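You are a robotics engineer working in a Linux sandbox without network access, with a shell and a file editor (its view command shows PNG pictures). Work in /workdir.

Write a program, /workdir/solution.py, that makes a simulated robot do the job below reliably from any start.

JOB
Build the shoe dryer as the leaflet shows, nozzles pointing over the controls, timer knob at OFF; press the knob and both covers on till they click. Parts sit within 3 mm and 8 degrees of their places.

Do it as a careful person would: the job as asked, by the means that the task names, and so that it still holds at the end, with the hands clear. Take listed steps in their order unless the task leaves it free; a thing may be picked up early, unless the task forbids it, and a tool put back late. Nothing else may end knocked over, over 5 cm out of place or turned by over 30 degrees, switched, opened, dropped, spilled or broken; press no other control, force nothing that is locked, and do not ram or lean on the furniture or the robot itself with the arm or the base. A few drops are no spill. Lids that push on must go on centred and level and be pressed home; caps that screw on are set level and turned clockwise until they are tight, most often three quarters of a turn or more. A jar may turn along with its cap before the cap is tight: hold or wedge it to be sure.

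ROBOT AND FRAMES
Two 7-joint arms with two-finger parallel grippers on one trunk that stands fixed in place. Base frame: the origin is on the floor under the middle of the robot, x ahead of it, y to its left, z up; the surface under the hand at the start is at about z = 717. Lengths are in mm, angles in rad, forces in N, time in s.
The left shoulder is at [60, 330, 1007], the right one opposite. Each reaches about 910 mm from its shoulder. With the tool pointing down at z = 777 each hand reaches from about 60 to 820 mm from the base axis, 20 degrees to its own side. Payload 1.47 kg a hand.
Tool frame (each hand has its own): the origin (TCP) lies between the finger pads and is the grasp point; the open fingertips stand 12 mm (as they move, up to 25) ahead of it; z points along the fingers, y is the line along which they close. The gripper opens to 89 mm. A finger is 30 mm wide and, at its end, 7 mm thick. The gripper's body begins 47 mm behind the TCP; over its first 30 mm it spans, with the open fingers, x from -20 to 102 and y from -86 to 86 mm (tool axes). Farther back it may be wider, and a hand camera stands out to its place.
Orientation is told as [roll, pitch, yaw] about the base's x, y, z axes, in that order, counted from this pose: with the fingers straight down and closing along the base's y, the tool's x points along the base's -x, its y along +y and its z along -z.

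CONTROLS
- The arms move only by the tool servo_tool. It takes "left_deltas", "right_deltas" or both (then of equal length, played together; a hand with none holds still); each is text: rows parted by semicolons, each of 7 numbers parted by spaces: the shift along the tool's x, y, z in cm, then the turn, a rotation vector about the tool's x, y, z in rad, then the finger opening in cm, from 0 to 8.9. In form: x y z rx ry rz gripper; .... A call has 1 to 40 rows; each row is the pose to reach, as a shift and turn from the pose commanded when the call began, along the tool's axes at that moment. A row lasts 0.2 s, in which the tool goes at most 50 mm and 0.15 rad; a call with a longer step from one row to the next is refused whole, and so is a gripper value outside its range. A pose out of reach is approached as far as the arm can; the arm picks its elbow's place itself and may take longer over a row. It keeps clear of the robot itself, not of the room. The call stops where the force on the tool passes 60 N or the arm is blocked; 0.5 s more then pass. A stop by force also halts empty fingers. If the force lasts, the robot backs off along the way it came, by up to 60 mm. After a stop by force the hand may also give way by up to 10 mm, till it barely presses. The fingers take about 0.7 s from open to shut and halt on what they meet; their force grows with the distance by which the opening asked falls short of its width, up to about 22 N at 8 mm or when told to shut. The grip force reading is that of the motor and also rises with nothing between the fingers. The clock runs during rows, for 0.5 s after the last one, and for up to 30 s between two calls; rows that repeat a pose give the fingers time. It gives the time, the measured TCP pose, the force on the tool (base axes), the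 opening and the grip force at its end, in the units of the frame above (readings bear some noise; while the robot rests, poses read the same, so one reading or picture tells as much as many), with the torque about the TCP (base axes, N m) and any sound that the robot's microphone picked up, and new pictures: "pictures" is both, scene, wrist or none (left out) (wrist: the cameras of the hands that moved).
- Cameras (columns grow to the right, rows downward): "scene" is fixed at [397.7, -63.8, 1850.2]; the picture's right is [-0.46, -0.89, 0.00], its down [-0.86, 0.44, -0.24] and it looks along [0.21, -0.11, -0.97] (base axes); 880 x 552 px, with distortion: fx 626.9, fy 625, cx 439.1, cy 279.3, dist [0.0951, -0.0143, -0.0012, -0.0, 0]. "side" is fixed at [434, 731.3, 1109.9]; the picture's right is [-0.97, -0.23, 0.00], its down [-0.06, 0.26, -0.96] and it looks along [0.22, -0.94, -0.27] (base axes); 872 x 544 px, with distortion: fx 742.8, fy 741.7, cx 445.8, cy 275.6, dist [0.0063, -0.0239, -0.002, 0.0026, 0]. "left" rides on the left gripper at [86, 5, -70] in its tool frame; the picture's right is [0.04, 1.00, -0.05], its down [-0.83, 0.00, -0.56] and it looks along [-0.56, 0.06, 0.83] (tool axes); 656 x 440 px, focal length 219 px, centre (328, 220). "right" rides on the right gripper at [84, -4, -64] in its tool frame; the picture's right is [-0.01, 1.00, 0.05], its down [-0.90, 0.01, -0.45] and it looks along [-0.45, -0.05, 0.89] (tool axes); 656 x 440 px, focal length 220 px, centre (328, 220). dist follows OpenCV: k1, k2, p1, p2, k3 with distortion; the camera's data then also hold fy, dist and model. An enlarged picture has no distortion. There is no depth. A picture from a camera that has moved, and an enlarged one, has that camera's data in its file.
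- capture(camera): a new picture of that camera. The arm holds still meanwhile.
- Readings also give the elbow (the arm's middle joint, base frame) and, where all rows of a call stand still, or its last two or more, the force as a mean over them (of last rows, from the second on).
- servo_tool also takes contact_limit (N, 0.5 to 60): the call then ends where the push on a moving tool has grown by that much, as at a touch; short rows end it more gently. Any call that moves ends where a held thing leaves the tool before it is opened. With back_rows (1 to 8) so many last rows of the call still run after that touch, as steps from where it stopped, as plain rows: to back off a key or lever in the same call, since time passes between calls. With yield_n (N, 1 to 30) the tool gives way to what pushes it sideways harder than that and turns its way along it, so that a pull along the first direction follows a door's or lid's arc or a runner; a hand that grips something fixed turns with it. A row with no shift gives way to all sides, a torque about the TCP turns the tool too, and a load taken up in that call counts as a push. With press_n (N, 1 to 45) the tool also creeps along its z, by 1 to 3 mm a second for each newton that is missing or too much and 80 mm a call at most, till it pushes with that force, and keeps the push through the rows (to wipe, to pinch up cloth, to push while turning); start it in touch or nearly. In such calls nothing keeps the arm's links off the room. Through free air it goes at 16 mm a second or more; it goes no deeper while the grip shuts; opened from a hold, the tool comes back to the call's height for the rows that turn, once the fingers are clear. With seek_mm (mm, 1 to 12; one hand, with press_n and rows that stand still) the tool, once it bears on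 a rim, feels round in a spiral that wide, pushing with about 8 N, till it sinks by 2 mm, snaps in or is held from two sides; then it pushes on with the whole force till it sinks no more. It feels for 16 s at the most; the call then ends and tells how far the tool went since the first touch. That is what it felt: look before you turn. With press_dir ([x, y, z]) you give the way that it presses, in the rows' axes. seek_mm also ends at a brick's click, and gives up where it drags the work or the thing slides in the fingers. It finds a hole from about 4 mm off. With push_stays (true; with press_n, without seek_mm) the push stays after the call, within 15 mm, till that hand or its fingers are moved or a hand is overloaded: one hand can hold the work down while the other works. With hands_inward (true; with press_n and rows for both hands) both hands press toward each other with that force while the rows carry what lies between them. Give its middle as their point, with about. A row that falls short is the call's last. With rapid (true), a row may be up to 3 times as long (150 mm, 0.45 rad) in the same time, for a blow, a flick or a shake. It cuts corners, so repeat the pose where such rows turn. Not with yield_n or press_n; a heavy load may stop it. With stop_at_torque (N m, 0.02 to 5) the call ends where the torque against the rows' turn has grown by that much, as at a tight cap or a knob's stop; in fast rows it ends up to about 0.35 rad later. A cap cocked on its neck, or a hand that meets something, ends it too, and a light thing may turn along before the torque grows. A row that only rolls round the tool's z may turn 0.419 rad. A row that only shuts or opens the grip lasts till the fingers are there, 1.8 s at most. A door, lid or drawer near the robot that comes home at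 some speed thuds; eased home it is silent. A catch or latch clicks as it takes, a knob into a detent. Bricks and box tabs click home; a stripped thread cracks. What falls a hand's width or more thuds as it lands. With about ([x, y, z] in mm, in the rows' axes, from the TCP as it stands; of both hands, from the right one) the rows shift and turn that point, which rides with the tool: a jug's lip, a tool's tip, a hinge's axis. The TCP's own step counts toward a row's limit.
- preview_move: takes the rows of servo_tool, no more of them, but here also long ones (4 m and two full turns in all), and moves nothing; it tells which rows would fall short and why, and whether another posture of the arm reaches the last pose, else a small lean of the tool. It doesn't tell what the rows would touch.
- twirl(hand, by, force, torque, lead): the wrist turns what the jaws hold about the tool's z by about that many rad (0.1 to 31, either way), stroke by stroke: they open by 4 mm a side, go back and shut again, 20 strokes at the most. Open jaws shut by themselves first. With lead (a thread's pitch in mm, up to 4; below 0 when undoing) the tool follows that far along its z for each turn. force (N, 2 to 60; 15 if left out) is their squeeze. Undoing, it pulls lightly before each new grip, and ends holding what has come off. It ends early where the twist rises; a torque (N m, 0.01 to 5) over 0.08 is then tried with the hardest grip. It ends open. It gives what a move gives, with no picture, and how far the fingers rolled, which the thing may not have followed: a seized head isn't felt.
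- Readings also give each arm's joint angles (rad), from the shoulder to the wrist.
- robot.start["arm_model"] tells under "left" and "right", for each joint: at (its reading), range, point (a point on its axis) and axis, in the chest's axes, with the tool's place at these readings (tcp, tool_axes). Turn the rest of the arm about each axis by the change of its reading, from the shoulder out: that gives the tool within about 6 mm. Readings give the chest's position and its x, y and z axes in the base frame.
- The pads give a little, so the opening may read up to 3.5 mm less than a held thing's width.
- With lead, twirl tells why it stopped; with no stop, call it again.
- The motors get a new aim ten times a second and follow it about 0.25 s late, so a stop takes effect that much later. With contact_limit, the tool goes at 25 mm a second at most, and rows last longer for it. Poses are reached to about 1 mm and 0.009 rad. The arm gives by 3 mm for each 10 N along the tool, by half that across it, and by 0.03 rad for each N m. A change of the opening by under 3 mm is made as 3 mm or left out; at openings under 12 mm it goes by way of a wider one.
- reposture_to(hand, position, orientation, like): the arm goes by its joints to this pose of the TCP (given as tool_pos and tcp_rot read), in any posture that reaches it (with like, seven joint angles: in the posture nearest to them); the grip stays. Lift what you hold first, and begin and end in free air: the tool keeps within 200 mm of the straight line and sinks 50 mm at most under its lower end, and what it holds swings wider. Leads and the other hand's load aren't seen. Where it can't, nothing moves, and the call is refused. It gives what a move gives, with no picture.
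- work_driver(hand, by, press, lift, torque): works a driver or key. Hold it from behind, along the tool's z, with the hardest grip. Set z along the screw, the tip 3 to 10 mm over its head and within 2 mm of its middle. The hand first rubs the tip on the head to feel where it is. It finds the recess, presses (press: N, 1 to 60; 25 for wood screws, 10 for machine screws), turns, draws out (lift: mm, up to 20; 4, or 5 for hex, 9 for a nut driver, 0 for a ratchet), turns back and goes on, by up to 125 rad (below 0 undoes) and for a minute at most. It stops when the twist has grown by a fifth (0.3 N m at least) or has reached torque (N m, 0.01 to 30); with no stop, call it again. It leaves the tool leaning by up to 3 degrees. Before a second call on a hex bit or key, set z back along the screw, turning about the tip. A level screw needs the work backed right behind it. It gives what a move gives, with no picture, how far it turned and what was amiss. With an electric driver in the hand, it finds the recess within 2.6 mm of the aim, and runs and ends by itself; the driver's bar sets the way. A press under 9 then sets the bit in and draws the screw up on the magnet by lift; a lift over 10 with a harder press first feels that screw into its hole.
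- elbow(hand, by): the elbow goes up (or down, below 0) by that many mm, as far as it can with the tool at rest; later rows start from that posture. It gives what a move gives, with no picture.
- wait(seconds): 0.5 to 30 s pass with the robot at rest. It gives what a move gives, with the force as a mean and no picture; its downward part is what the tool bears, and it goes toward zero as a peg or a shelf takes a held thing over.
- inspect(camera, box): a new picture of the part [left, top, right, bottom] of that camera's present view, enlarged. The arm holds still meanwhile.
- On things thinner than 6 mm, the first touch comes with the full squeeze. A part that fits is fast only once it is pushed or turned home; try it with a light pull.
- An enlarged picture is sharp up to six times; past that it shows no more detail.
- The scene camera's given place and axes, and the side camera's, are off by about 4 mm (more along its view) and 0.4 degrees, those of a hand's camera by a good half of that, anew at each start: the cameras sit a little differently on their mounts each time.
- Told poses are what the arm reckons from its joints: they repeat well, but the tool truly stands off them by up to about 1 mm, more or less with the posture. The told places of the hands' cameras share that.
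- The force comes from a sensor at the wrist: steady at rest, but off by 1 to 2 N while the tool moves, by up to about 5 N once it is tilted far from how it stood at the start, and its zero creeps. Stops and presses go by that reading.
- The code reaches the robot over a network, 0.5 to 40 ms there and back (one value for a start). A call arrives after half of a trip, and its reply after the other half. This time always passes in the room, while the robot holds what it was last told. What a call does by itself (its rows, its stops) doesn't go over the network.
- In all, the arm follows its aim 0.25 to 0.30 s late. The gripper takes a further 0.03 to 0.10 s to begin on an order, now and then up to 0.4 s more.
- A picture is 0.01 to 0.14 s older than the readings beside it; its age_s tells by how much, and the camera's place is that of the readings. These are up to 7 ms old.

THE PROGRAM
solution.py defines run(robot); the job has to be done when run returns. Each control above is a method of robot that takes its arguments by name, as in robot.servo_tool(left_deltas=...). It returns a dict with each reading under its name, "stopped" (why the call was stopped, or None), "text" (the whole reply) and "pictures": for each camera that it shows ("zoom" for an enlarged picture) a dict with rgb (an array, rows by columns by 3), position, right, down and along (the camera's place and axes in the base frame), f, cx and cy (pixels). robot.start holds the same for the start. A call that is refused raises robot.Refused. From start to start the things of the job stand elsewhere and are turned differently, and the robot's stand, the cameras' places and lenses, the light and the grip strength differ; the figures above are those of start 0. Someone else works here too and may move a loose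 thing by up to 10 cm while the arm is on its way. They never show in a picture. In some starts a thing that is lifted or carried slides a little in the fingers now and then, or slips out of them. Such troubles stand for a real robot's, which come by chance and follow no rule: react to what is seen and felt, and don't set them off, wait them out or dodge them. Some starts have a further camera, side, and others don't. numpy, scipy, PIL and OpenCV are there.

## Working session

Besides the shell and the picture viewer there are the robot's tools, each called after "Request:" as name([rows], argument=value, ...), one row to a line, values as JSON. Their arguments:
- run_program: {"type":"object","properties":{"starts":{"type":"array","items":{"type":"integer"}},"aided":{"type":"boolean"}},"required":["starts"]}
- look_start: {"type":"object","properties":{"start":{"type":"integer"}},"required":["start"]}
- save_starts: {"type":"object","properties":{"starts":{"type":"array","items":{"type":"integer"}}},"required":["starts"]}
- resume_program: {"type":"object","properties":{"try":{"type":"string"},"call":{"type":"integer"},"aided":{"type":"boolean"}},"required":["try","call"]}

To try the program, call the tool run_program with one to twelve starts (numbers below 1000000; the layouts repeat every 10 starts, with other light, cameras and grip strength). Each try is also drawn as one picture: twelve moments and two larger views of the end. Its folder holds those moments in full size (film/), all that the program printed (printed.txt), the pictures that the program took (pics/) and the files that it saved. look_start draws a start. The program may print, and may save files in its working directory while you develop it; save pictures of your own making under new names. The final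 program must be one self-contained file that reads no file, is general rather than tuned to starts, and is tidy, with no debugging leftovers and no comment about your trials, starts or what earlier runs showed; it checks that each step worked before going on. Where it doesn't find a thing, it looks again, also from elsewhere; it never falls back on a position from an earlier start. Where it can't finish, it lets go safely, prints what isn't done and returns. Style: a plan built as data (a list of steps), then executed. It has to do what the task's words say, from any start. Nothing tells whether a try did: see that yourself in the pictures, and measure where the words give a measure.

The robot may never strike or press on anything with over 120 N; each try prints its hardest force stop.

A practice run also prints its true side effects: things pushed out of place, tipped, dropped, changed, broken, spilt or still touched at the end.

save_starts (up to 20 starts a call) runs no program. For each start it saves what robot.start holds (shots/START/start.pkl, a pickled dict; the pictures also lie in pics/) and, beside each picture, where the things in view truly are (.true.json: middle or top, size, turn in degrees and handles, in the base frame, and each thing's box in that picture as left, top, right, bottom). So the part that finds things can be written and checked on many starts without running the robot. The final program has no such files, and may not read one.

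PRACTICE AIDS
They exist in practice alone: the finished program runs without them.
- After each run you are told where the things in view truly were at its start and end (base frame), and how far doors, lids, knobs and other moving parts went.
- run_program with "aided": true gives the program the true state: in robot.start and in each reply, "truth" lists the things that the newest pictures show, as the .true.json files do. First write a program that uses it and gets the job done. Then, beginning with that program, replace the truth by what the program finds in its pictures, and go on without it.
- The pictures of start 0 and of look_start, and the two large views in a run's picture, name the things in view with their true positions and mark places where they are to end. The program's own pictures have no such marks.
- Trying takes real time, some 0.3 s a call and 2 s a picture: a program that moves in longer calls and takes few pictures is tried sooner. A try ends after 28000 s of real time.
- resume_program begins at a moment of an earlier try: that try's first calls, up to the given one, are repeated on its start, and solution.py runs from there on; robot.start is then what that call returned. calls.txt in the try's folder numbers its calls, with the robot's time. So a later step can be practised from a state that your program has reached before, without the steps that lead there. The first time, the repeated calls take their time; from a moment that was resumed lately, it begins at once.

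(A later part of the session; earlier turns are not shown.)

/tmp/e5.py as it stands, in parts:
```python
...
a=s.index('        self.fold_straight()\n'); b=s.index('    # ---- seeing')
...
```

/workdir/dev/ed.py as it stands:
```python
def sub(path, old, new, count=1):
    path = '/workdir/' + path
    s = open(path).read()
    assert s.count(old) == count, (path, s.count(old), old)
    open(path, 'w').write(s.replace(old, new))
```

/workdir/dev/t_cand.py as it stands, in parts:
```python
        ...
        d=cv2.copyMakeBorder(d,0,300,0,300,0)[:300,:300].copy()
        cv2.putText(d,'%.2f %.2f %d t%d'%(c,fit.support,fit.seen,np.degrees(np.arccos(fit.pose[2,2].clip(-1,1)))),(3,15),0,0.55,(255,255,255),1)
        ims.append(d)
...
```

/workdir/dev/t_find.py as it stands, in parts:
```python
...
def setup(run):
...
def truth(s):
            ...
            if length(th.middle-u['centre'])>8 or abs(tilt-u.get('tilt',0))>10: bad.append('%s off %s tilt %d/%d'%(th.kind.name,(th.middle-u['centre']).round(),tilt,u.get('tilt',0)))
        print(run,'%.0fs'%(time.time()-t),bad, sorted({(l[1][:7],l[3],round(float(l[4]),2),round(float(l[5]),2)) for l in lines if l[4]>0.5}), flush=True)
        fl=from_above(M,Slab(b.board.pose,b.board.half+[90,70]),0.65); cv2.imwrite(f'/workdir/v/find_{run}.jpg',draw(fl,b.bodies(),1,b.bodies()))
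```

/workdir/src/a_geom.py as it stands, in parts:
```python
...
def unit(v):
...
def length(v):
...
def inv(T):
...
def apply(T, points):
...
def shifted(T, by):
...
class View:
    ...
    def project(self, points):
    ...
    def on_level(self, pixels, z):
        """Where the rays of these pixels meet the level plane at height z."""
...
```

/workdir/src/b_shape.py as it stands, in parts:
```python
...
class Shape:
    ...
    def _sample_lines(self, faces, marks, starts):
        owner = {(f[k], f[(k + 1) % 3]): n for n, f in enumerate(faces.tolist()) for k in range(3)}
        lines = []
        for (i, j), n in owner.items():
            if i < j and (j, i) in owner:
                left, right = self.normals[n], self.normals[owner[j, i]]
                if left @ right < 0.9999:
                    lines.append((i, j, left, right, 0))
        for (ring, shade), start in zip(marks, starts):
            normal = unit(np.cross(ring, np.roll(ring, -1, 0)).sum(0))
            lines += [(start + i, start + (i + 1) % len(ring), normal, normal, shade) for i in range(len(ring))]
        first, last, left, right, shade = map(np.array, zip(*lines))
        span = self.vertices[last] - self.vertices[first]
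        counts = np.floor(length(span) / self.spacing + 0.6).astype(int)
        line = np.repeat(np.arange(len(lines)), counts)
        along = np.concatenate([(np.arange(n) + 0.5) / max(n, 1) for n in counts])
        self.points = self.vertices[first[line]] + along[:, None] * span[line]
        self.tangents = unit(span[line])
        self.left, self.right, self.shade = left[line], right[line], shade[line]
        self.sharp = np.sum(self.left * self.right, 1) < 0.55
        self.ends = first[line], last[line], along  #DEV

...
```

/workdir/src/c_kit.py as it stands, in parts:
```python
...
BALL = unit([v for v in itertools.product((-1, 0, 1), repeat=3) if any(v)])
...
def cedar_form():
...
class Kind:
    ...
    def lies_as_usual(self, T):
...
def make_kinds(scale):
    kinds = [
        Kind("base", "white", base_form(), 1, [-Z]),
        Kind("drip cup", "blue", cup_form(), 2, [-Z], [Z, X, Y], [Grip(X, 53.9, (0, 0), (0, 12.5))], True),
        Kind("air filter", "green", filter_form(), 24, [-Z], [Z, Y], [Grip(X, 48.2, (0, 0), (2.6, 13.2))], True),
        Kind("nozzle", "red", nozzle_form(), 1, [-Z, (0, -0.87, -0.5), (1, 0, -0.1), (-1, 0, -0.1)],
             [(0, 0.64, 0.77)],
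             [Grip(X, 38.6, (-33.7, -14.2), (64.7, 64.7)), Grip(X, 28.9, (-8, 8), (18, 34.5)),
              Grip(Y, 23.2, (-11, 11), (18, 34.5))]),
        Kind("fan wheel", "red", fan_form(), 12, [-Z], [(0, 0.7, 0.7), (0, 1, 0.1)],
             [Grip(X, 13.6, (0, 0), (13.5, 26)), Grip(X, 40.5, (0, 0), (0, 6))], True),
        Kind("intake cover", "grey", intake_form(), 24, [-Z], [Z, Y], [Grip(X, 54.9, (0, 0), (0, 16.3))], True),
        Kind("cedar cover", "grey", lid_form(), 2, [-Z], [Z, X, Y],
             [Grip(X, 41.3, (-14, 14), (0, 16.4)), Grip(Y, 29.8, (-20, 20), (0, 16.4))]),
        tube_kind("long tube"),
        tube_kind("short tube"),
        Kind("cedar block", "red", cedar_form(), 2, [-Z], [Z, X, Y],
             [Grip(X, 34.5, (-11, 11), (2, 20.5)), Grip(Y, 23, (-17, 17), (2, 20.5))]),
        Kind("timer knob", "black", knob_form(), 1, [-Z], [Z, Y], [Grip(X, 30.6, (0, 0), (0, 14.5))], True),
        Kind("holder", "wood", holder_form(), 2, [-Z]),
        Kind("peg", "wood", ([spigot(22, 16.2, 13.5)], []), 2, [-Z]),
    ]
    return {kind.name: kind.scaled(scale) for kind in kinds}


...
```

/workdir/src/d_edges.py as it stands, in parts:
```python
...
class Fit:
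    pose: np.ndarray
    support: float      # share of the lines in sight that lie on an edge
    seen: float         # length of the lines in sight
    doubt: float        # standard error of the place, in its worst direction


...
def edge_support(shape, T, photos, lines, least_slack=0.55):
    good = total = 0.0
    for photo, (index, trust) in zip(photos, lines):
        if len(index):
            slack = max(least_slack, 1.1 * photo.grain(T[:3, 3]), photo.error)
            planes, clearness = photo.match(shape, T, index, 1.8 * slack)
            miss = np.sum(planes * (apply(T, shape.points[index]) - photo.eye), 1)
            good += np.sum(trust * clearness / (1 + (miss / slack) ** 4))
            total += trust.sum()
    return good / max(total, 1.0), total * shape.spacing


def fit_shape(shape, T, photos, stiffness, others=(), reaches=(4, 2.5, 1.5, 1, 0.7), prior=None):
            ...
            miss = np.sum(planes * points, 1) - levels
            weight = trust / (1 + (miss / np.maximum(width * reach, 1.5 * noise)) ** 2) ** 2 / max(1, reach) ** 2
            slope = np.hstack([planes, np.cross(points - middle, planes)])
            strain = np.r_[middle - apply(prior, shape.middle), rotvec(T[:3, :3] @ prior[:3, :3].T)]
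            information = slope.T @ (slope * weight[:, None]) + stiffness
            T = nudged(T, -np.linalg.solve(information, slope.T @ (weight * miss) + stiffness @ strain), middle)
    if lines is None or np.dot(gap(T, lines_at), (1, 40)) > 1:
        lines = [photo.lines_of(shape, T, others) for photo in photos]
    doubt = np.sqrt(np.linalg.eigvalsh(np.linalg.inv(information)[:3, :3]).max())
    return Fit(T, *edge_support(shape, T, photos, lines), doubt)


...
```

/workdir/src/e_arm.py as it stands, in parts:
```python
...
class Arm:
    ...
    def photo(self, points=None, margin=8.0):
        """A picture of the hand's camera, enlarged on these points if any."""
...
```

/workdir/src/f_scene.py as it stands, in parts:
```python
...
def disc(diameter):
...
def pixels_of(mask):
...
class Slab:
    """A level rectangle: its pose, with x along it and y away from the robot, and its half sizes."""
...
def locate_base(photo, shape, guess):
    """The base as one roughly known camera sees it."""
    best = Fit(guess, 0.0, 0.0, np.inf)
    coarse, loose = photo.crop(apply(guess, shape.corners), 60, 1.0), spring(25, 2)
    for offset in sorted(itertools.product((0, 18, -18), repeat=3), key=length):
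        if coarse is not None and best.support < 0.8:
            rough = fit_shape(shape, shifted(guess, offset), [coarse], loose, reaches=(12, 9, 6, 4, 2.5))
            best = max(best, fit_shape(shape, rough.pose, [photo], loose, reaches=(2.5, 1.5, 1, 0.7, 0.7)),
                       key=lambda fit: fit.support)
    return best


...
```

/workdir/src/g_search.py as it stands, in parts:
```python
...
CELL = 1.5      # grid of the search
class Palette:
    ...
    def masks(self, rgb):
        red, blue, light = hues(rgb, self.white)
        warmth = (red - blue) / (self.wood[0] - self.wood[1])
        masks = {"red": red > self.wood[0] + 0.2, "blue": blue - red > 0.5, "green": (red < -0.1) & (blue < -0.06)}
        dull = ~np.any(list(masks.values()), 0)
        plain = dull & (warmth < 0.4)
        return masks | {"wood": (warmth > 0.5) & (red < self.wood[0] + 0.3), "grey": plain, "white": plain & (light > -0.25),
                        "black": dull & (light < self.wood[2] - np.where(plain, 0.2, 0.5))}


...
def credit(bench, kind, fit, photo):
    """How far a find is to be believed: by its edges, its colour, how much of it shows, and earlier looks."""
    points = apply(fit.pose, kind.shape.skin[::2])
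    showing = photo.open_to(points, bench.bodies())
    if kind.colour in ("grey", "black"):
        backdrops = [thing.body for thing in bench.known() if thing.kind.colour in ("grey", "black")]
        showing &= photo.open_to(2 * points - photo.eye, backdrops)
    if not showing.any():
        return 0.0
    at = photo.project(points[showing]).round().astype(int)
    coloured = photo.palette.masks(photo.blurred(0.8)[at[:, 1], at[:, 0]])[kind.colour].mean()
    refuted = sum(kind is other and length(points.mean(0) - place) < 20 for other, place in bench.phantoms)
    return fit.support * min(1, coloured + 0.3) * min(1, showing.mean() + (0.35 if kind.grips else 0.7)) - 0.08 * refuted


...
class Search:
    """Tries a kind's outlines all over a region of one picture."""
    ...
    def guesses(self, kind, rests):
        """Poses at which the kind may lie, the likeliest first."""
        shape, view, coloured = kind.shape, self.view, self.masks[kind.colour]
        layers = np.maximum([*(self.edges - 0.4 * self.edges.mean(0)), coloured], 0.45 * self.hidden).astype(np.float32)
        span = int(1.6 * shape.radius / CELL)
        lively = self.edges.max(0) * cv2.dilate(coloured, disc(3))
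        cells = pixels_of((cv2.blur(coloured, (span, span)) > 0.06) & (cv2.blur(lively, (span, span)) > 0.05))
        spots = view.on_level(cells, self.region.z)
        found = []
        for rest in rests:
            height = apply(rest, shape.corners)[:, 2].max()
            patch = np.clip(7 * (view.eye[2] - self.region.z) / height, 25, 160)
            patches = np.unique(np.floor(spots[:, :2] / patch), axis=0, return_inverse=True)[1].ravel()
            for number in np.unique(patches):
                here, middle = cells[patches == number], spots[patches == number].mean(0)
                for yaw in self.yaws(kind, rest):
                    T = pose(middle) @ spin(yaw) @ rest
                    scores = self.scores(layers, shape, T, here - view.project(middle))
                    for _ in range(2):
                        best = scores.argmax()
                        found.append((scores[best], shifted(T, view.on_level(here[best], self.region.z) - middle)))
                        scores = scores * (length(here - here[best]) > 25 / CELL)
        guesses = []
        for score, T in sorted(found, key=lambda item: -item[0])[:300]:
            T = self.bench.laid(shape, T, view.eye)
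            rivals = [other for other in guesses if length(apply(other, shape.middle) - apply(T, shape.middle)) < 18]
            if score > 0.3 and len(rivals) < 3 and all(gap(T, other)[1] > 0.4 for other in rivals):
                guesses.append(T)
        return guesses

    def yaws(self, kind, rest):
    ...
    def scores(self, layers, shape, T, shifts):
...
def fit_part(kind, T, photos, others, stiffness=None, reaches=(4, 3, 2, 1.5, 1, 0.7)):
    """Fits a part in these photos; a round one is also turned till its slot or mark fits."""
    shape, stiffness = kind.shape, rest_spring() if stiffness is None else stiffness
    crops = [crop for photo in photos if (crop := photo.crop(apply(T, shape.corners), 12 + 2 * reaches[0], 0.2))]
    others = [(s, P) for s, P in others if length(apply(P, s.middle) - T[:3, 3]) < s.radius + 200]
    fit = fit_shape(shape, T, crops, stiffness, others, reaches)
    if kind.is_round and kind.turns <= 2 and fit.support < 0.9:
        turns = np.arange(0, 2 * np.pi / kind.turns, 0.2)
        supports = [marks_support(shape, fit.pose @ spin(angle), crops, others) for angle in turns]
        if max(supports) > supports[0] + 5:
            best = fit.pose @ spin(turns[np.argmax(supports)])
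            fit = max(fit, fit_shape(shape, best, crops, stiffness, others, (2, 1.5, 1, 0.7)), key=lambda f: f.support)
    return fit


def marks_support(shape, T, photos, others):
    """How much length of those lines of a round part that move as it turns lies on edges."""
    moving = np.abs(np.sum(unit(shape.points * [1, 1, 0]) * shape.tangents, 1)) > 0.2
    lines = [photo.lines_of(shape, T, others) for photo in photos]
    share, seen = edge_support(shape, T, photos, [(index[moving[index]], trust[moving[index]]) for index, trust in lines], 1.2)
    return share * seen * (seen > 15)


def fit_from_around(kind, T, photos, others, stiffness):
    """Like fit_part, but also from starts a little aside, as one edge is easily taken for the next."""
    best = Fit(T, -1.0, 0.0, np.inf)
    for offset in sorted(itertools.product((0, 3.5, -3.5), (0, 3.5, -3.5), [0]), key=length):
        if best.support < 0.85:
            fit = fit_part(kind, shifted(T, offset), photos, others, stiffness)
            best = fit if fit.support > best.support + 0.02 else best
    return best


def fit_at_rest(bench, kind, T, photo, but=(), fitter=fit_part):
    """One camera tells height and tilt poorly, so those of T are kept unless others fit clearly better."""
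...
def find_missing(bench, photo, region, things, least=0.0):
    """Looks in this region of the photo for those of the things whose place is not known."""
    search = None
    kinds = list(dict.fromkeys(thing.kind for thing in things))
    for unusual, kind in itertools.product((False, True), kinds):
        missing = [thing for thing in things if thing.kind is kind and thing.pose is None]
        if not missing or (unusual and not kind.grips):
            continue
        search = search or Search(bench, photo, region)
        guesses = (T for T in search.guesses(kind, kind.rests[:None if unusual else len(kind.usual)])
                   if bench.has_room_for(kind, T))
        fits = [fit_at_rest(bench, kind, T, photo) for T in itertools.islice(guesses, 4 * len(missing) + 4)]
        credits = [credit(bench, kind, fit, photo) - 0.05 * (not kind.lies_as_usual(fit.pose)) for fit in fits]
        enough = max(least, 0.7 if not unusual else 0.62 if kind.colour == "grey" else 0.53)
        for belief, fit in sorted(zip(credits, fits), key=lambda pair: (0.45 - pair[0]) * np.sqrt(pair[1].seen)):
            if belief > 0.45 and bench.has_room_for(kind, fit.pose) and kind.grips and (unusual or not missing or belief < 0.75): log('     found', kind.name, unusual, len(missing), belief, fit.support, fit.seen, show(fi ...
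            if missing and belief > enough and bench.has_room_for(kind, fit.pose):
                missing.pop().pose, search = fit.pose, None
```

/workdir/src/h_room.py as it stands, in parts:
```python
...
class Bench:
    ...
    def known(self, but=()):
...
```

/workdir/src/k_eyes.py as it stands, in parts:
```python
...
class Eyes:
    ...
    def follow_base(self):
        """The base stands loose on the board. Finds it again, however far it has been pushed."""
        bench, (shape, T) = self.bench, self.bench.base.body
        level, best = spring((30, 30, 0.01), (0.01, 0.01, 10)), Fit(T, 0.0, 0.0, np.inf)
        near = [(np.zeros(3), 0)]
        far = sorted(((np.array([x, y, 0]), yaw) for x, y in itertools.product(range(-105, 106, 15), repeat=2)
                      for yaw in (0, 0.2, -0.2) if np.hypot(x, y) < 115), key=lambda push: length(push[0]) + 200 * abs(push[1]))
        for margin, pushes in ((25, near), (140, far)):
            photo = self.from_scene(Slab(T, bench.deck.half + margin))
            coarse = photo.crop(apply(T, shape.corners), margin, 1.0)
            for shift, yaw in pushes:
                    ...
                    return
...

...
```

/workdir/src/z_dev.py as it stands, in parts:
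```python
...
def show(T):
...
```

View /workdir/v/t.png

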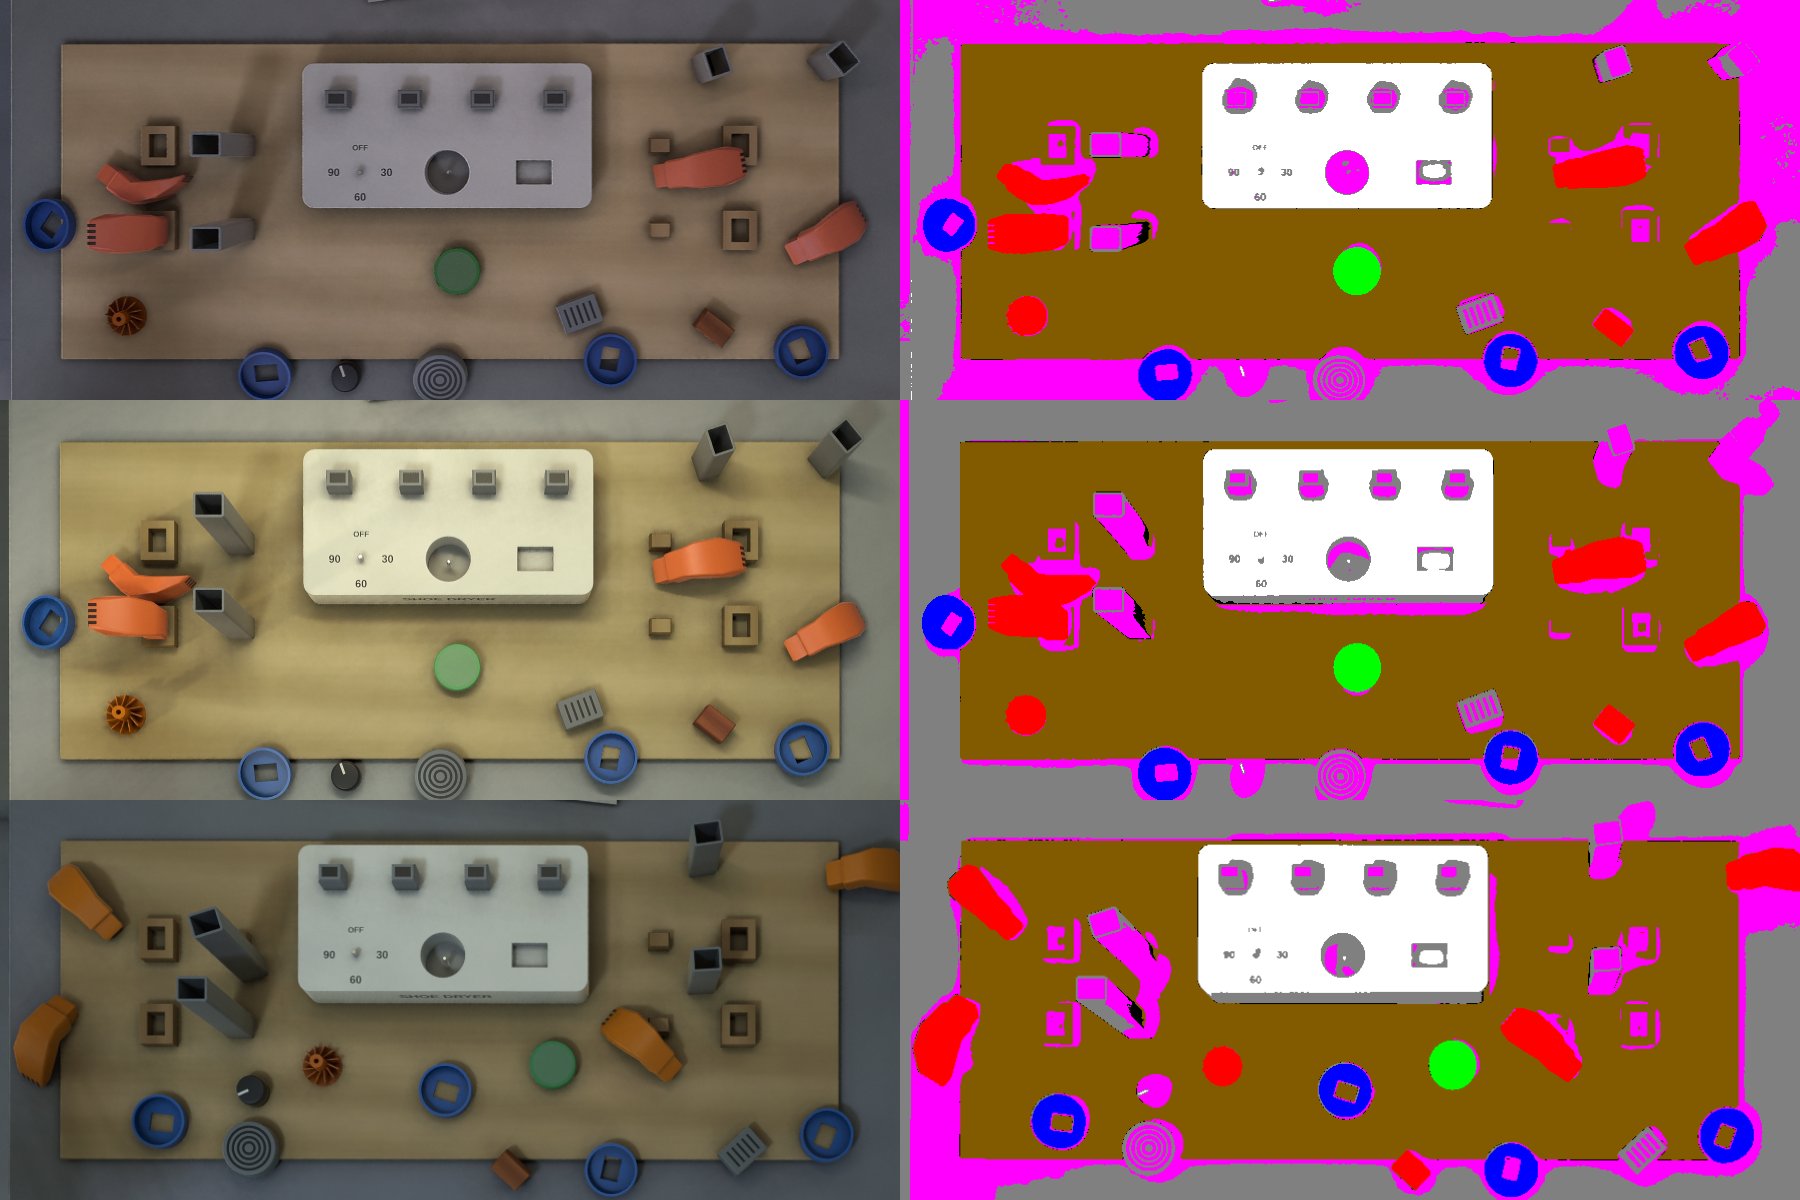

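```bash
cd /workdir && python3 - <<'EOF'
exec(open('/workdir/dev/ed.py').read())
sub('src/g_search.py','''plain = dull & (warmth < 0.4)''','''plain = dull & (warmth < 0.5)''')
sub('src/g_search.py','''        cells = pixels_of((cv2.blur(coloured, (span, span)) > 0.06) & (cv2.blur(lively, (span, span)) > 0.05))''',
'''        cells = pixels_of(cv2.blur(lively, (span, span)) > min(0.05, 1.7 / span))''')
sub('src/d_edges.py','''    support: float      # share of the lines in sight that lie on an edge
    seen: float         # length of the lines in sight
    doubt: float        # standard error of the place, in its worst direction
''','''    support: float = 0.0    # share of the lines in sight that lie on an edge
    weakest: float = 0.0    # that share among the lines of the direction in which it is least
    seen: float = 0.0       # length of the lines in sight
    doubt: float = np.inf   # standard error of the place, in its worst direction
''')
sub('src/d_edges.py','''    good = total = 0.0
''','''    good, total = np.zeros((2, 1 + len(BALL)))
''')
sub('src/d_edges.py','''            good += np.sum(trust * clearness / (1 + (miss / slack) ** 4))
            total += trust.sum()
    return good / max(total, 1.0), total * shape.spacing
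''','''            ways = unit(np.cross(BALL, apply(T, shape.middle) - photo.eye))
            weights = np.vstack([trust, trust * (ways @ planes.T) ** 4])
            good += weights @ (clearness / (1 + (miss / slack) ** 4))
            total += weights.sum(1)
    shares = good / np.maximum(total, 1.0)
    return Fit(T, shares[0], shares.min(), total[0] * shape.spacing)
''')
sub('src/d_edges.py','''    doubt = np.sqrt(np.linalg.eigvalsh(np.linalg.inv(information)[:3, :3]).max())
    return Fit(T, *edge_support(shape, T, photos, lines), doubt)
''','''    fit = edge_support(shape, T, photos, lines)
    fit.doubt = np.sqrt(np.linalg.eigvalsh(np.linalg.inv(information)[:3, :3]).max())
    return fit
''')
sub('src/g_search.py','''    share, seen = edge_support(shape, T, photos, [(index[moving[index]], trust[moving[index]]) for index, trust in lines], 1.2)
    return share * seen * (seen > 15)''','''    fit = edge_support(shape, T, photos, [(index[moving[index]], trust[moving[index]]) for index, trust in lines], 1.2)
    return fit.support * fit.seen * (fit.seen > 15)''')
sub('src/g_search.py','Fit(T, -1.0, 0.0, np.inf)','Fit(T, -1.0)')
sub('src/f_scene.py','Fit(guess, 0.0, 0.0, np.inf)','Fit(guess)')
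sub('src/k_eyes.py','Fit(T, 0.0, 0.0, np.inf)','Fit(T)')
sub('src/g_search.py','''    if kind.is_round and kind.turns <= 2 and fit.support < 0.9:
        turns = np.arange(0, 2 * np.pi / kind.turns, 0.2)''','''    if kind.is_round and kind.turns < 24 and fit.support < 0.9:
        turns = np.arange(0, 2 * np.pi / kind.turns, min(0.2, 1.3 / kind.turns))''')
sub('src/b_shape.py','''np.sum(self.left * self.right, 1) < 0.55''','''np.sum(self.left * self.right, 1) < 0.72''')
sub('dev/t_cand.py',"""'%.2f %.2f %d t%d'%(c,fit.support,""","""'%.2f %.2f w%.2f %d t%d'%(c,fit.support,fit.weakest,""")
EOF
grep -n "Fit(" src/*.py; python3 dev/t_cand.py "007_start8:long tube" "007_start14:short tube" "016_start15:fan wheel" "007_start8:peg" "016_start12:short tube"
```

```text
src/d_edges.py:124:    return Fit(T, shares[0], shares.min(), total[0] * shape.spacing)
src/f_scene.py:144:    best = Fit(guess)
src/g_search.py:193:    best = Fit(T, -1.0)
src/k_eyes.py:153:        level, best = spring((30, 30, 0.01), (0.01, 0.01, 10)), Fit(T)
```

View /workdir/v/t.png

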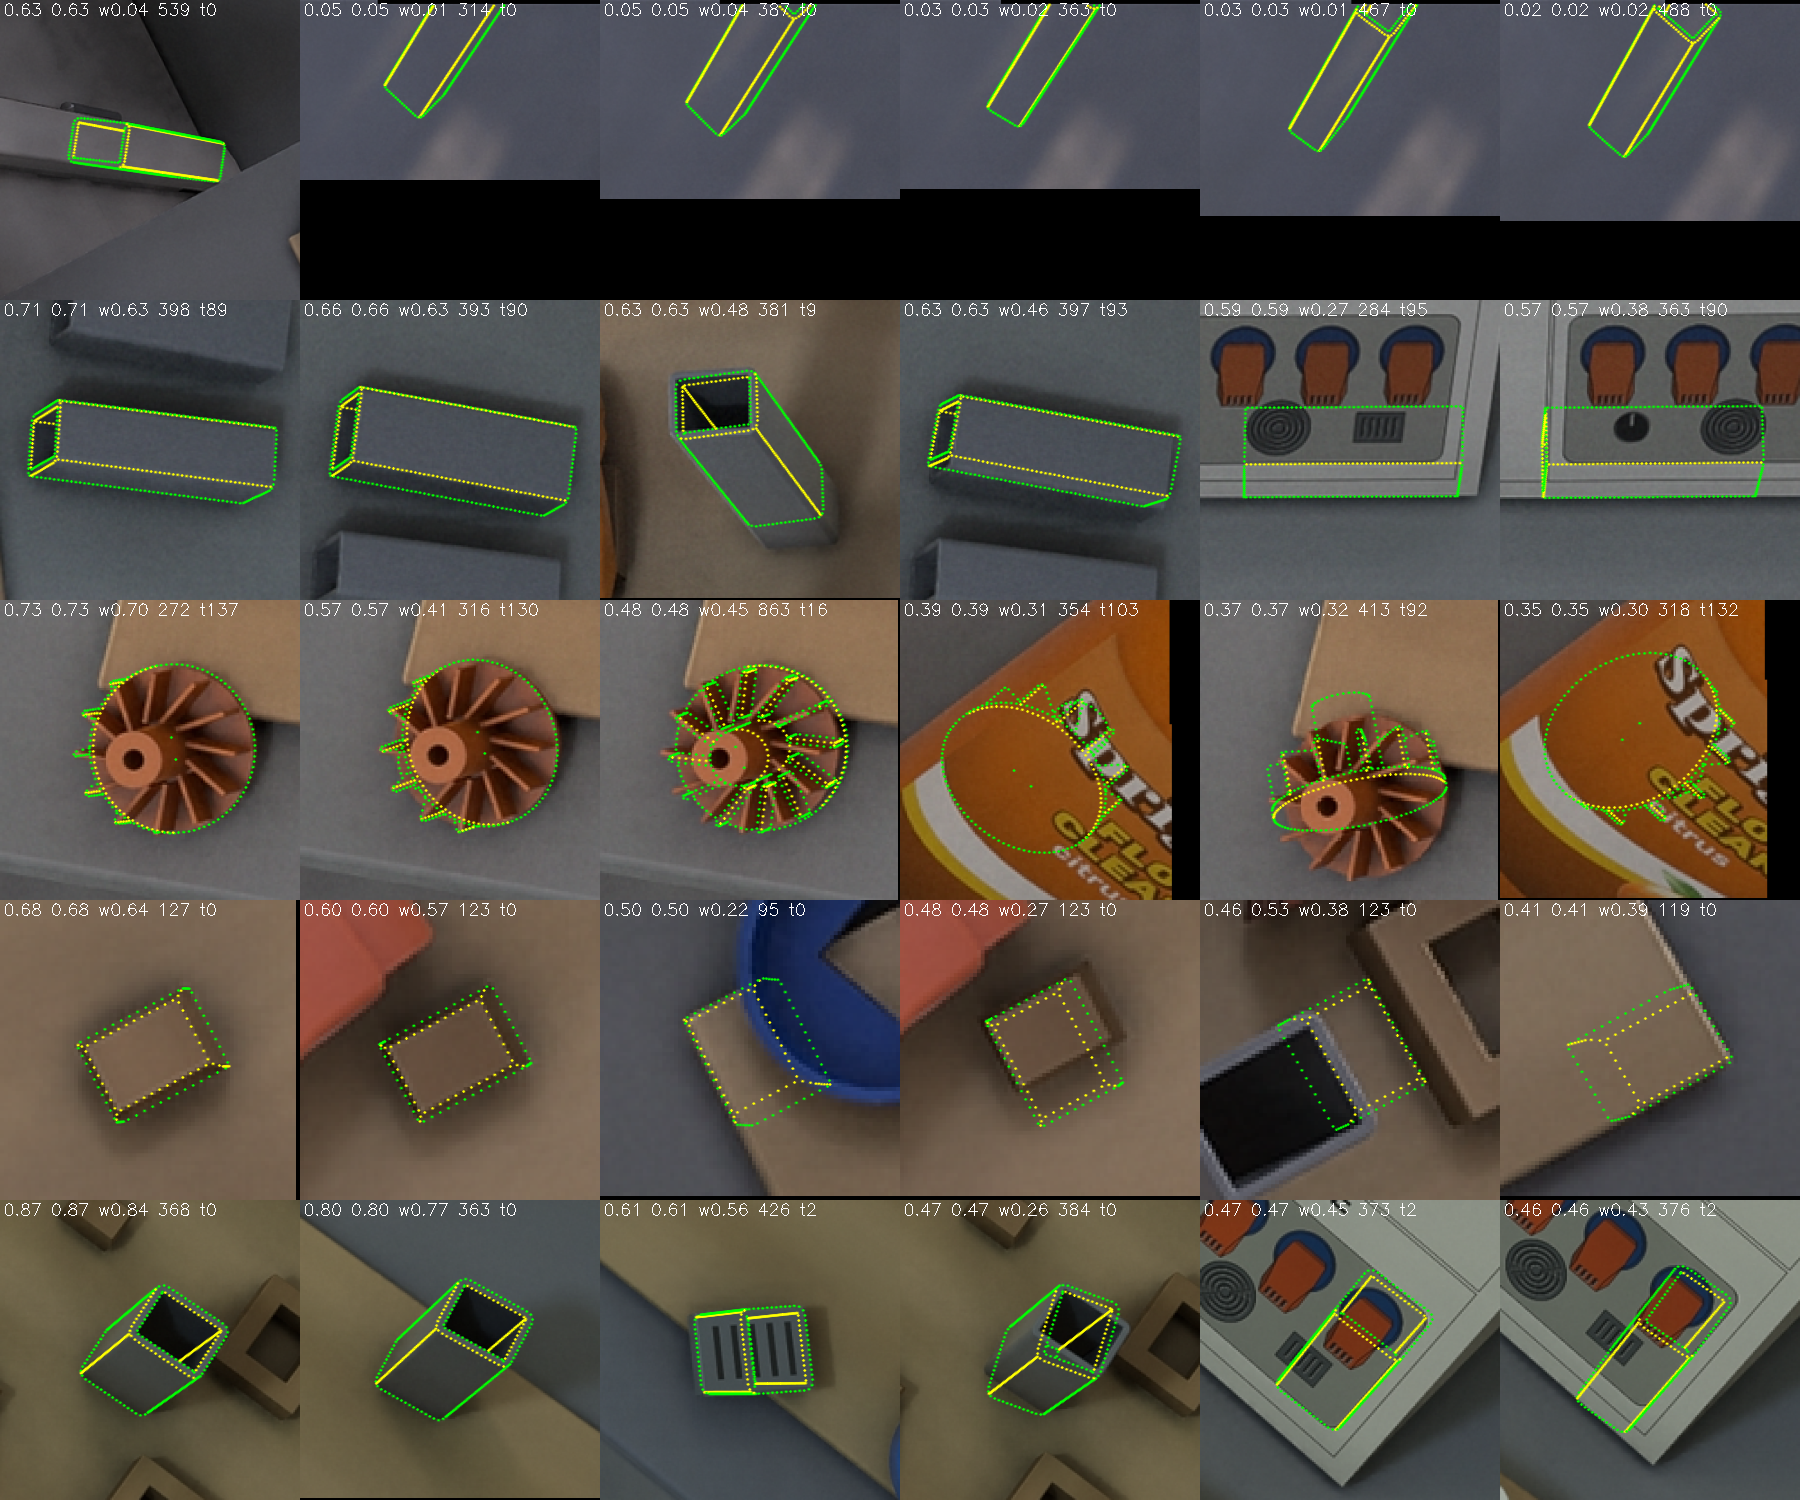

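```bash
cd /workdir && python3 - <<'EOF'
exec(open('/workdir/dev/ed.py').read())
sub('src/b_shape.py','''        self.sharp = np.sum(self.left * self.right, 1) < 0.72
''','''        convex = np.sum(np.cross(self.left, self.right) * self.tangents, 1) > 0
        self.sharp = np.sum(self.left * self.right, 1) < np.where(convex, 0.72, 0.55)
''')
sub('src/g_search.py','''                guesses.append(T)
''','''                guesses.append(T)
                if globals().get('SHOW_GUESS') == kind.name: print('   guess %.2f' % score, apply(inv(self.bench.board.pose), T[:3, 3]).round(), show(T))  #DEV
''')
EOF
cat > /tmp/t.py <<'EOF'
exec(open('/workdir/dev/t_find.py').read().split("if __name__")[0])
SHOW_GUESS='long tube'
for run in ['007_start8','007_start14']:
    M,b=setup(run); reg=Slab(b.board.pose,b.board.half+[180,120])
    print([apply(inv(b.board.pose),t['centre']).round() for t in truth(int(run.split('start')[1])) if t['name']=='long air tube'][:2])
    k=[t.kind for t in b.things if t.kind.name==SHOW_GUESS][0]
    s=Search(b,M,reg); t=time.time(); s.guesses(k,k.rests[:1]); print(time.time()-t)
cv2.imwrite('v/t.png',np.vstack([s.edges.max(0)*255,s.hidden*255]).astype(np.uint8))
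EOF
python3 /tmp/t.py | awk '/guess/{n++; if(n>14) next} !/guess/{n=0} {print}'
```

```text
[array([-210.,   55.,   65.]), array([-210.,  -29.,   65.])]
   guess 0.73 [-461. -281.   -8.] [406.7 419.  712.4] yaw 120.0 tilt 0.0
   guess 0.73 [-435. -281.   -8.] [408.2 393.4 712.4] yaw 120.0 tilt 0.0
   guess 0.72 [-507. -279.   -8.] [405.5 465.9 712.4] yaw 120.0 tilt 0.0
   guess 0.72 [-533. -281.   -8.] [402.5 491.4 712.4] yaw 120.0 tilt 0.0
   guess 0.66 [-535. -281.   -8.] [402.4 493.  712.4] yaw 20.0 tilt 0.0
   guess 0.66 [-485. -281.   -8.] [405.3 443.2 712.4] yaw 20.0 tilt 0.0
   guess 0.66 [-568. -281.   -8.] [400.5 526.1 712.4] yaw 120.0 tilt 0.0
   guess 0.66 [-458. -281.   -8.] [406.9 416.  712.4] yaw 20.0 tilt 0.0
   guess 0.65 [ 413. -220.   -8.] [ 517.8 -449.4  712.4] yaw 60.0 tilt 0.0
   guess 0.65 [-432. -281.   -8.] [408.4 390.4 712.4] yaw 20.0 tilt 0.0
   guess 0.64 [-568. -281.   -8.] [400.5 526.1 712.4] yaw 20.0 tilt 0.0
   guess 0.61 [-209.   53.    0.] [754.7 187.4 720.4] yaw 100.0 tilt 0.0
   guess 0.61 [ 137. -110.    0.] [ 611.6 -168.   720.4] yaw 20.0 tilt 0.0
   guess 0.60 [ 420. -225.   -8.] [ 513.7 -457.2  712.4] yaw 140.0 tilt 0.0
2.0689120292663574
[array([-220.,   60.,   69.]), array([-220.,  -28.,   69.])]
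   guess 0.68 [-224.  -27.   -0.] [661.  221.6 720.8] yaw 100.0 tilt 0.0
   guess 0.64 [-219.   57.   -0.] [744.9 227.7 720.8] yaw 100.0 tilt 0.0
   guess 0.56 [-222.  -29.   -0.] [659.7 219.9 720.8] yaw 0.0 tilt 0.0
   guess 0.53 [-219.   58.   -0.] [746.4 227.9 720.8] yaw 0.0 tilt 0.0
   guess 0.51 [-219.   57.   -0.] [744.9 227.7 720.8] yaw 160.0 tilt 0.0
   guess 0.50 [-222.  -29.   -0.] [659.7 219.9 720.8] yaw 160.0 tilt 0.0
   guess 0.48 [35. 82. 47.] [801.8 -20.7 767.4] yaw 0.0 tilt 0.0
   guess 0.48 [ 74. -77.  -0.] [649.3 -79.3 720.8] yaw 80.0 tilt 0.0
   guess 0.47 [103.  81.  47.] [809.  -89.1 767.4] yaw 0.0 tilt 0.0
   guess 0.46 [35. 84. 47.] [803.2 -20.5 767.4] yaw 100.0 tilt 0.0
   guess 0.46 [-33.  85.  47.] [796.1  46.5 767.4] yaw 100.0 tilt 0.0
   guess 0.46 [102.  85.  47.] [813.1 -87.2 767.4] yaw 100.0 tilt 0.0
   guess 0.45 [-33.  79.  47.] [790.4  45.7 767.4] yaw 0.0 tilt 0.0
   guess 0.45 [ 74. -81.  -0.] [644.8 -79.9 720.8] yaw 40.0 tilt 0.0
2.6872403621673584
```

```bash
cd /workdir && python3 - <<'EOF'
exec(open('/workdir/dev/ed.py').read())
sub('src/g_search.py','''        span = int(1.6 * shape.radius / CELL)
''','''        layers, span = np.pad(layers, ((0, 0), (0, 80), (0, 80))), int(1.6 * shape.radius / CELL)
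''')
sub('src/g_search.py','''                guesses.append(T)
                if globals().get('SHOW_GUESS') == kind.name: print('   guess %.2f' % score, apply(inv(self.bench.board.pose), T[:3, 3]).round(), show(T))  #DEV
        return guesses
''','''                guesses.append(T)
                middle = apply(T, shape.middle)
                best = nearby[self.scores(layers, shape, T, nearby).argmax()]
                yield shifted(T, view.on_level(view.project(middle) + best, middle[2]) - middle)
''')
sub('src/g_search.py','''        guesses = []
        for score''','''        guesses, nearby = [], pixels_of(disc(9)) - 4
        for score''')
sub('src/g_search.py','''    return fit.support * min(1, coloured + 0.3) * min(1, showing.mean() + (0.35 if kind.grips else 0.7)) - 0.08 * refuted
''','''    edges = fit.support - 0.5 * max(fit.support - fit.weakest - 0.12, 0)
    return (edges * min(1, coloured + 0.3) * min(1, showing.mean() + (0.35 if kind.grips else 0.7))
            - 0.08 * refuted - 0.05 * (not kind.lies_as_usual(fit.pose)))
''')
sub('src/g_search.py','''        if not missing or (unusual and not kind.grips):
            continue''','''        if not missing:
            continue''')
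sub('src/g_search.py','''        credits = [credit(bench, kind, fit, photo) - 0.05 * (not kind.lies_as_usual(fit.pose)) for fit in fits]
        enough = max(least, 0.7 if not unusual else 0.62 if kind.colour == "grey" else 0.53)
''','''        if unusual:
            fits += [fit_at_rest(bench, kind, fit.pose, photo, fitter=fit_from_around) for fit in fits
                     if credit(bench, kind, fit, photo) > 0.4]
        credits = [credit(bench, kind, fit, photo) for fit in fits]
        enough = max(least, 0.55 if unusual else 0.7)
''')
sub('dev/t_find.py',"""round(float(l[5]),2)) for l in lines if l[4]>0.5})""","""round(float(l[5]),2)) for l in lines if l[4]>0.5}), [sum(t.kind.name==n for t in b.known()) for n in ('holder','peg')]""")
sub('src/g_search.py',"""and kind.grips and (unusual""","""and (unusual""")
EOF
cat > dev/find_all.sh <<'EOF'
cd /workdir
python3 dev/t_find.py 007_start10 007_start8 007_start11 007_start13 007_start14 007_start16 007_start19 > /tmp/a.txt 2>&1 & python3 dev/t_find.py 007_start15 007_start17 016_start11 016_start12 016_start15 016_start18 016_start19 > /tmp/b.txt 2>&1; wait; cat /tmp/a.txt /tmp/b.txt | tr -d "'(" 
EOF
bash dev/find_all.sh
```

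```text
007_start10 24s [] [fan whe, 1, 0.75, 0.75), long tu, 1, 0.71, 0.71), nozzle, 2, 0.75, 0.77), peg, 2, 0.52, 0.63), peg, 2, 0.53, 0.71), peg, 2, 0.53, 0.72)] [4, 2]
007_start8 30s [long tube off [ 226. -453.  -52.] tilt 95/0] [fan whe, 1, 0.69, 0.69), long tu, 1, 0.51, 0.52), long tu, 1, 0.55, 0.55), long tu, 1, 0.56, 0.64), nozzle, 1, 0.7, 0.7), peg, 3, 0.6, 0.6), peg, 4, 0.6, 0.6), peg, 4, 0.68, 0.68)] [4, 2]
007_start11 25s [nozzle off [-3. -0.  8.] tilt 66/66] [cedar b, 1, 0.71, 0.71), fan whe, 1, 0.73, 0.73), long tu, 0, 0.59, 0.59), nozzle, 1, 0.52, 0.54), nozzle, 1, 0.53, 0.53), nozzle, 1, 0.66, 0.8), nozzle, 2, 0.72, 0.72), peg, 0, 0.5, 0.5), short t, 0, 0.56, 0.57)] [4, 4]
007_start13 23s [] [cedar b, 1, 0.74, 0.74), fan whe, 1, 0.72, 0.72), long tu, 0, 0.51, 0.62), long tu, 0, 0.53, 0.53), long tu, 0, 0.57, 0.62), short t, 0, 0.57, 0.57), short t, 0, 0.62, 0.62)] [4, 2]
007_start14 32s [cedar block off [-1.  1.  0.] tilt 179/0] [cedar b, 1, 0.69, 0.69), cedar b, 1, 0.83, 0.88), fan whe, 1, 0.73, 0.73), nozzle, 1, 0.74, 0.76), peg, 2, 0.53, 0.53), peg, 2, 0.54, 0.54), short t, 0, 0.5, 0.55), short t, 0, 0.52, 0.52), short t, 0, 0.55, 0.63), short t, 0, 0.56, 0.63), short t, 1, 0.63, 0.68), short t, 2, 0.66, 0.71)] [3, 2]
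007_start16 19s [] [short t, 0, 0.52, 0.54), short t, 1, 0.74, 0.74)] [4, 3]
007_start19 24s [] [air fil, 1, 0.64, 0.64), fan whe, 1, 0.72, 0.72), holder, 1, 0.69, 0.75), nozzle, 1, 0.68, 0.73), nozzle, 1, 0.91, 0.91), nozzle, 2, 0.73, 0.73), peg, 3, 0.68, 0.72), peg, 3, 0.69, 0.72), short t, 0, 0.55, 0.55)] [4, 2]
007_start15 26s [] [nozzle, 1, 0.79, 0.84), peg, 3, 0.73, 0.73), peg, 4, 0.74, 0.74), short t, 0, 0.51, 0.51), short t, 0, 0.68, 0.68)] [4, 2]
007_start17 23s [] [cedar b, 1, 0.73, 0.73), holder, 1, 0.7, 0.7), holder, 2, 0.75, 0.76), peg, 3, 0.72, 0.72)] [4, 2]
016_start11 25s [nozzle off [-3.  0.  8.] tilt 66/66] [cedar b, 1, 0.72, 0.72), fan whe, 1, 0.71, 0.71), nozzle, 1, 0.52, 0.52), nozzle, 1, 0.6, 0.76), nozzle, 2, 0.72, 0.72)] [4, 4]
016_start12 21s [] [cedar b, 1, 0.71, 0.71), fan whe, 1, 0.73, 0.73), long tu, 0, 0.55, 0.55), peg, 3, 0.71, 0.71), short t, 0, 0.5, 0.52), short t, 0, 0.71, 0.71)] [4, 2]
016_start15 24s [] [fan whe, 1, 0.74, 0.74), nozzle, 1, 0.81, 0.85), peg, 3, 0.71, 0.71), peg, 4, 0.74, 0.74), short t, 0, 0.7, 0.7)] [4, 2]
016_start18 25s [] [cedar b, 1, 0.72, 0.72), holder, 1, 0.58, 0.58), holder, 1, 0.8, 0.8), long tu, 0, 0.54, 0.54), nozzle, 1, 0.74, 0.74), nozzle, 2, 0.63, 0.68), nozzle, 2, 0.7, 0.7), nozzle, 2, 0.84, 0.85), peg, 2, 0.52, 0.59), short t, 0, 0.56, 0.56), short t, 1, 0.72, 0.72)] [4, 2]
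016_start19 26s [] [air fil, 1, 0.67, 0.67), air fil, 1, 0.68, 0.68), fan whe, 1, 0.74, 0.74), holder, 1, 0.67, 0.74), nozzle, 1, 0.68, 0.72), nozzle, 1, 0.9, 0.9), nozzle, 2, 0.73, 0.73), peg, 3, 0.71, 0.73)] [4, 2]
```

```bash
cd /workdir && python3 - <<'EOF'
exec(open('/workdir/dev/ed.py').read())
sub('src/b_shape.py','''np.where(convex, 0.72, 0.55)''','''np.where(convex & (length(span)[line] > 60), 0.72, 0.55)''')
sub('src/c_kit.py','''cedar_form(), 2, [-Z], [Z, X, Y]''','''cedar_form(), 2, [-Z], [X, Y]''')
EOF
cat > /tmp/t.py <<'EOF'
exec(open('/workdir/dev/t_find.py').read().split("if __name__")[0])
for run in ['007_start8']:
    M,b=setup(run); reg=Slab(b.board.pose,b.board.half+[180,120])
    k=[t.kind for t in b.things if t.kind.name=='long tube'][0]
    s=Search(b,M,reg); t=time.time()
    for T in itertools.islice(s.guesses(k,k.rests[:1]),30):
        f=fit_at_rest(b,k,T,M); print(apply(inv(b.board.pose), T[:3, 3]).round(), show(T), round(f.support,2), round(f.weakest,2))
cv2.imwrite('v/t.png',cv2.resize(np.vstack([s.edges.max(0)*255]).astype(np.uint8),None,fx=2,fy=2))
EOF
python3 /tmp/t.py
```

```text
[ 414. -220.   -8.] [ 517.9 -450.9  712.4] yaw 60.0 tilt 0.0 0.64 0.04
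[-211.   55.    0.] [756.  188.9 720.4] yaw 100.0 tilt 0.0 0.81 0.79
[ 136. -113.    0.] [ 608.6 -166.7  720.4] yaw 20.0 tilt 0.0 0.35 0.18
[ 423. -226.   -8.] [ 512.4 -460.2  712.4] yaw 140.0 tilt 0.0 0.62 0.02
[ 430. -233.   -8.] [ 506.4 -467.   712.4] yaw 60.0 tilt 0.0 0.62 0.01
[103. 101.  44.] [ 820.  -121.3  764.5] yaw 0.0 tilt 0.0 0.41 0.29
[ 437. -235.   -8.] [ 503.9 -474.7  712.4] yaw 160.0 tilt 0.0 0.62 0.01
[ 422. -220.   -8.] [ 518.3 -458.5  712.4] yaw 0.0 tilt 0.0 0.59 0.04
[101.  98.  44.] [ 816.9 -119.9  764.5] yaw 100.0 tilt 0.0 0.25 0.18
[-211.  -30.    0.] [671.  184.1 720.4] yaw 100.0 tilt 0.0 0.55 0.51
[ 134. -109.    0.] [ 613.  -164.8  720.4] yaw 120.0 tilt 0.0 0.55 0.52
[ -9. 235.  -8.] [947.4  -2.  712.4] yaw 20.0 tilt 0.0 0.42 0.38
[103.  96.  44.] [ 815.4 -121.4  764.5] yaw 60.0 tilt 0.0 0.35 0.22
[ 124. -107.    0.] [ 614.  -154.6  720.4] yaw 80.0 tilt 0.0 0.47 0.17
[37. 97. 44.] [813.  -55.6 764.5] yaw 100.0 tilt 0.0 0.51 0.38
[-24.  97.  44.] [809.5   4.7 764.5] yaw 0.0 tilt 0.0 0.28 0.22
[ 440. -234.   -8.] [ 505.6 -477.6  712.4] yaw 0.0 tilt 0.0 0.54 0.02
[81. 30. 44.] [ 748.2 -103.8  764.5] yaw 100.0 tilt 0.0 0.78 0.76
[111. 248.  -8.] [ 968.  -120.6  712.4] yaw 100.0 tilt 0.0 0.44 0.34
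[ 68. 238.  -8.] [954.9 -78.9 712.4] yaw 100.0 tilt 0.0 0.55 0.23
[-31.  96.  44.] [807.8  11.9 764.5] yaw 100.0 tilt 0.0 0.29 0.27
[37. 92. 44.] [807.6 -56.  764.5] yaw 0.0 tilt 0.0 0.24 0.16
[-84.  96.  44.] [804.7  65.2 764.5] yaw 0.0 tilt 0.0 0.22 0.19
[257. 134.   0.] [ 862.4 -273.4  720.4] yaw 20.0 tilt 0.0 0.54 0.45
[32. 93. 44.] [808.5 -51.5 764.5] yaw 160.0 tilt 0.0 0.3 0.12
[-90.  95.  44.] [802.8  70.7 764.5] yaw 80.0 tilt 0.0 0.16 0.15
[-229.   55.    0.] [755.  207.3 720.4] yaw 100.0 tilt 0.0 0.55 0.31
[-209.  -29.    0.] [672.4 182.7 720.4] yaw 20.0 tilt 0.0 0.41 0.27
[-5. 41. 44.] [754.6 -17.2 764.5] yaw 80.0 tilt 0.0 0.24 0.09
[-29.  99.  44.] [810.6  10.6 764.5] yaw 60.0 tilt 0.0 0.3 0.16
```

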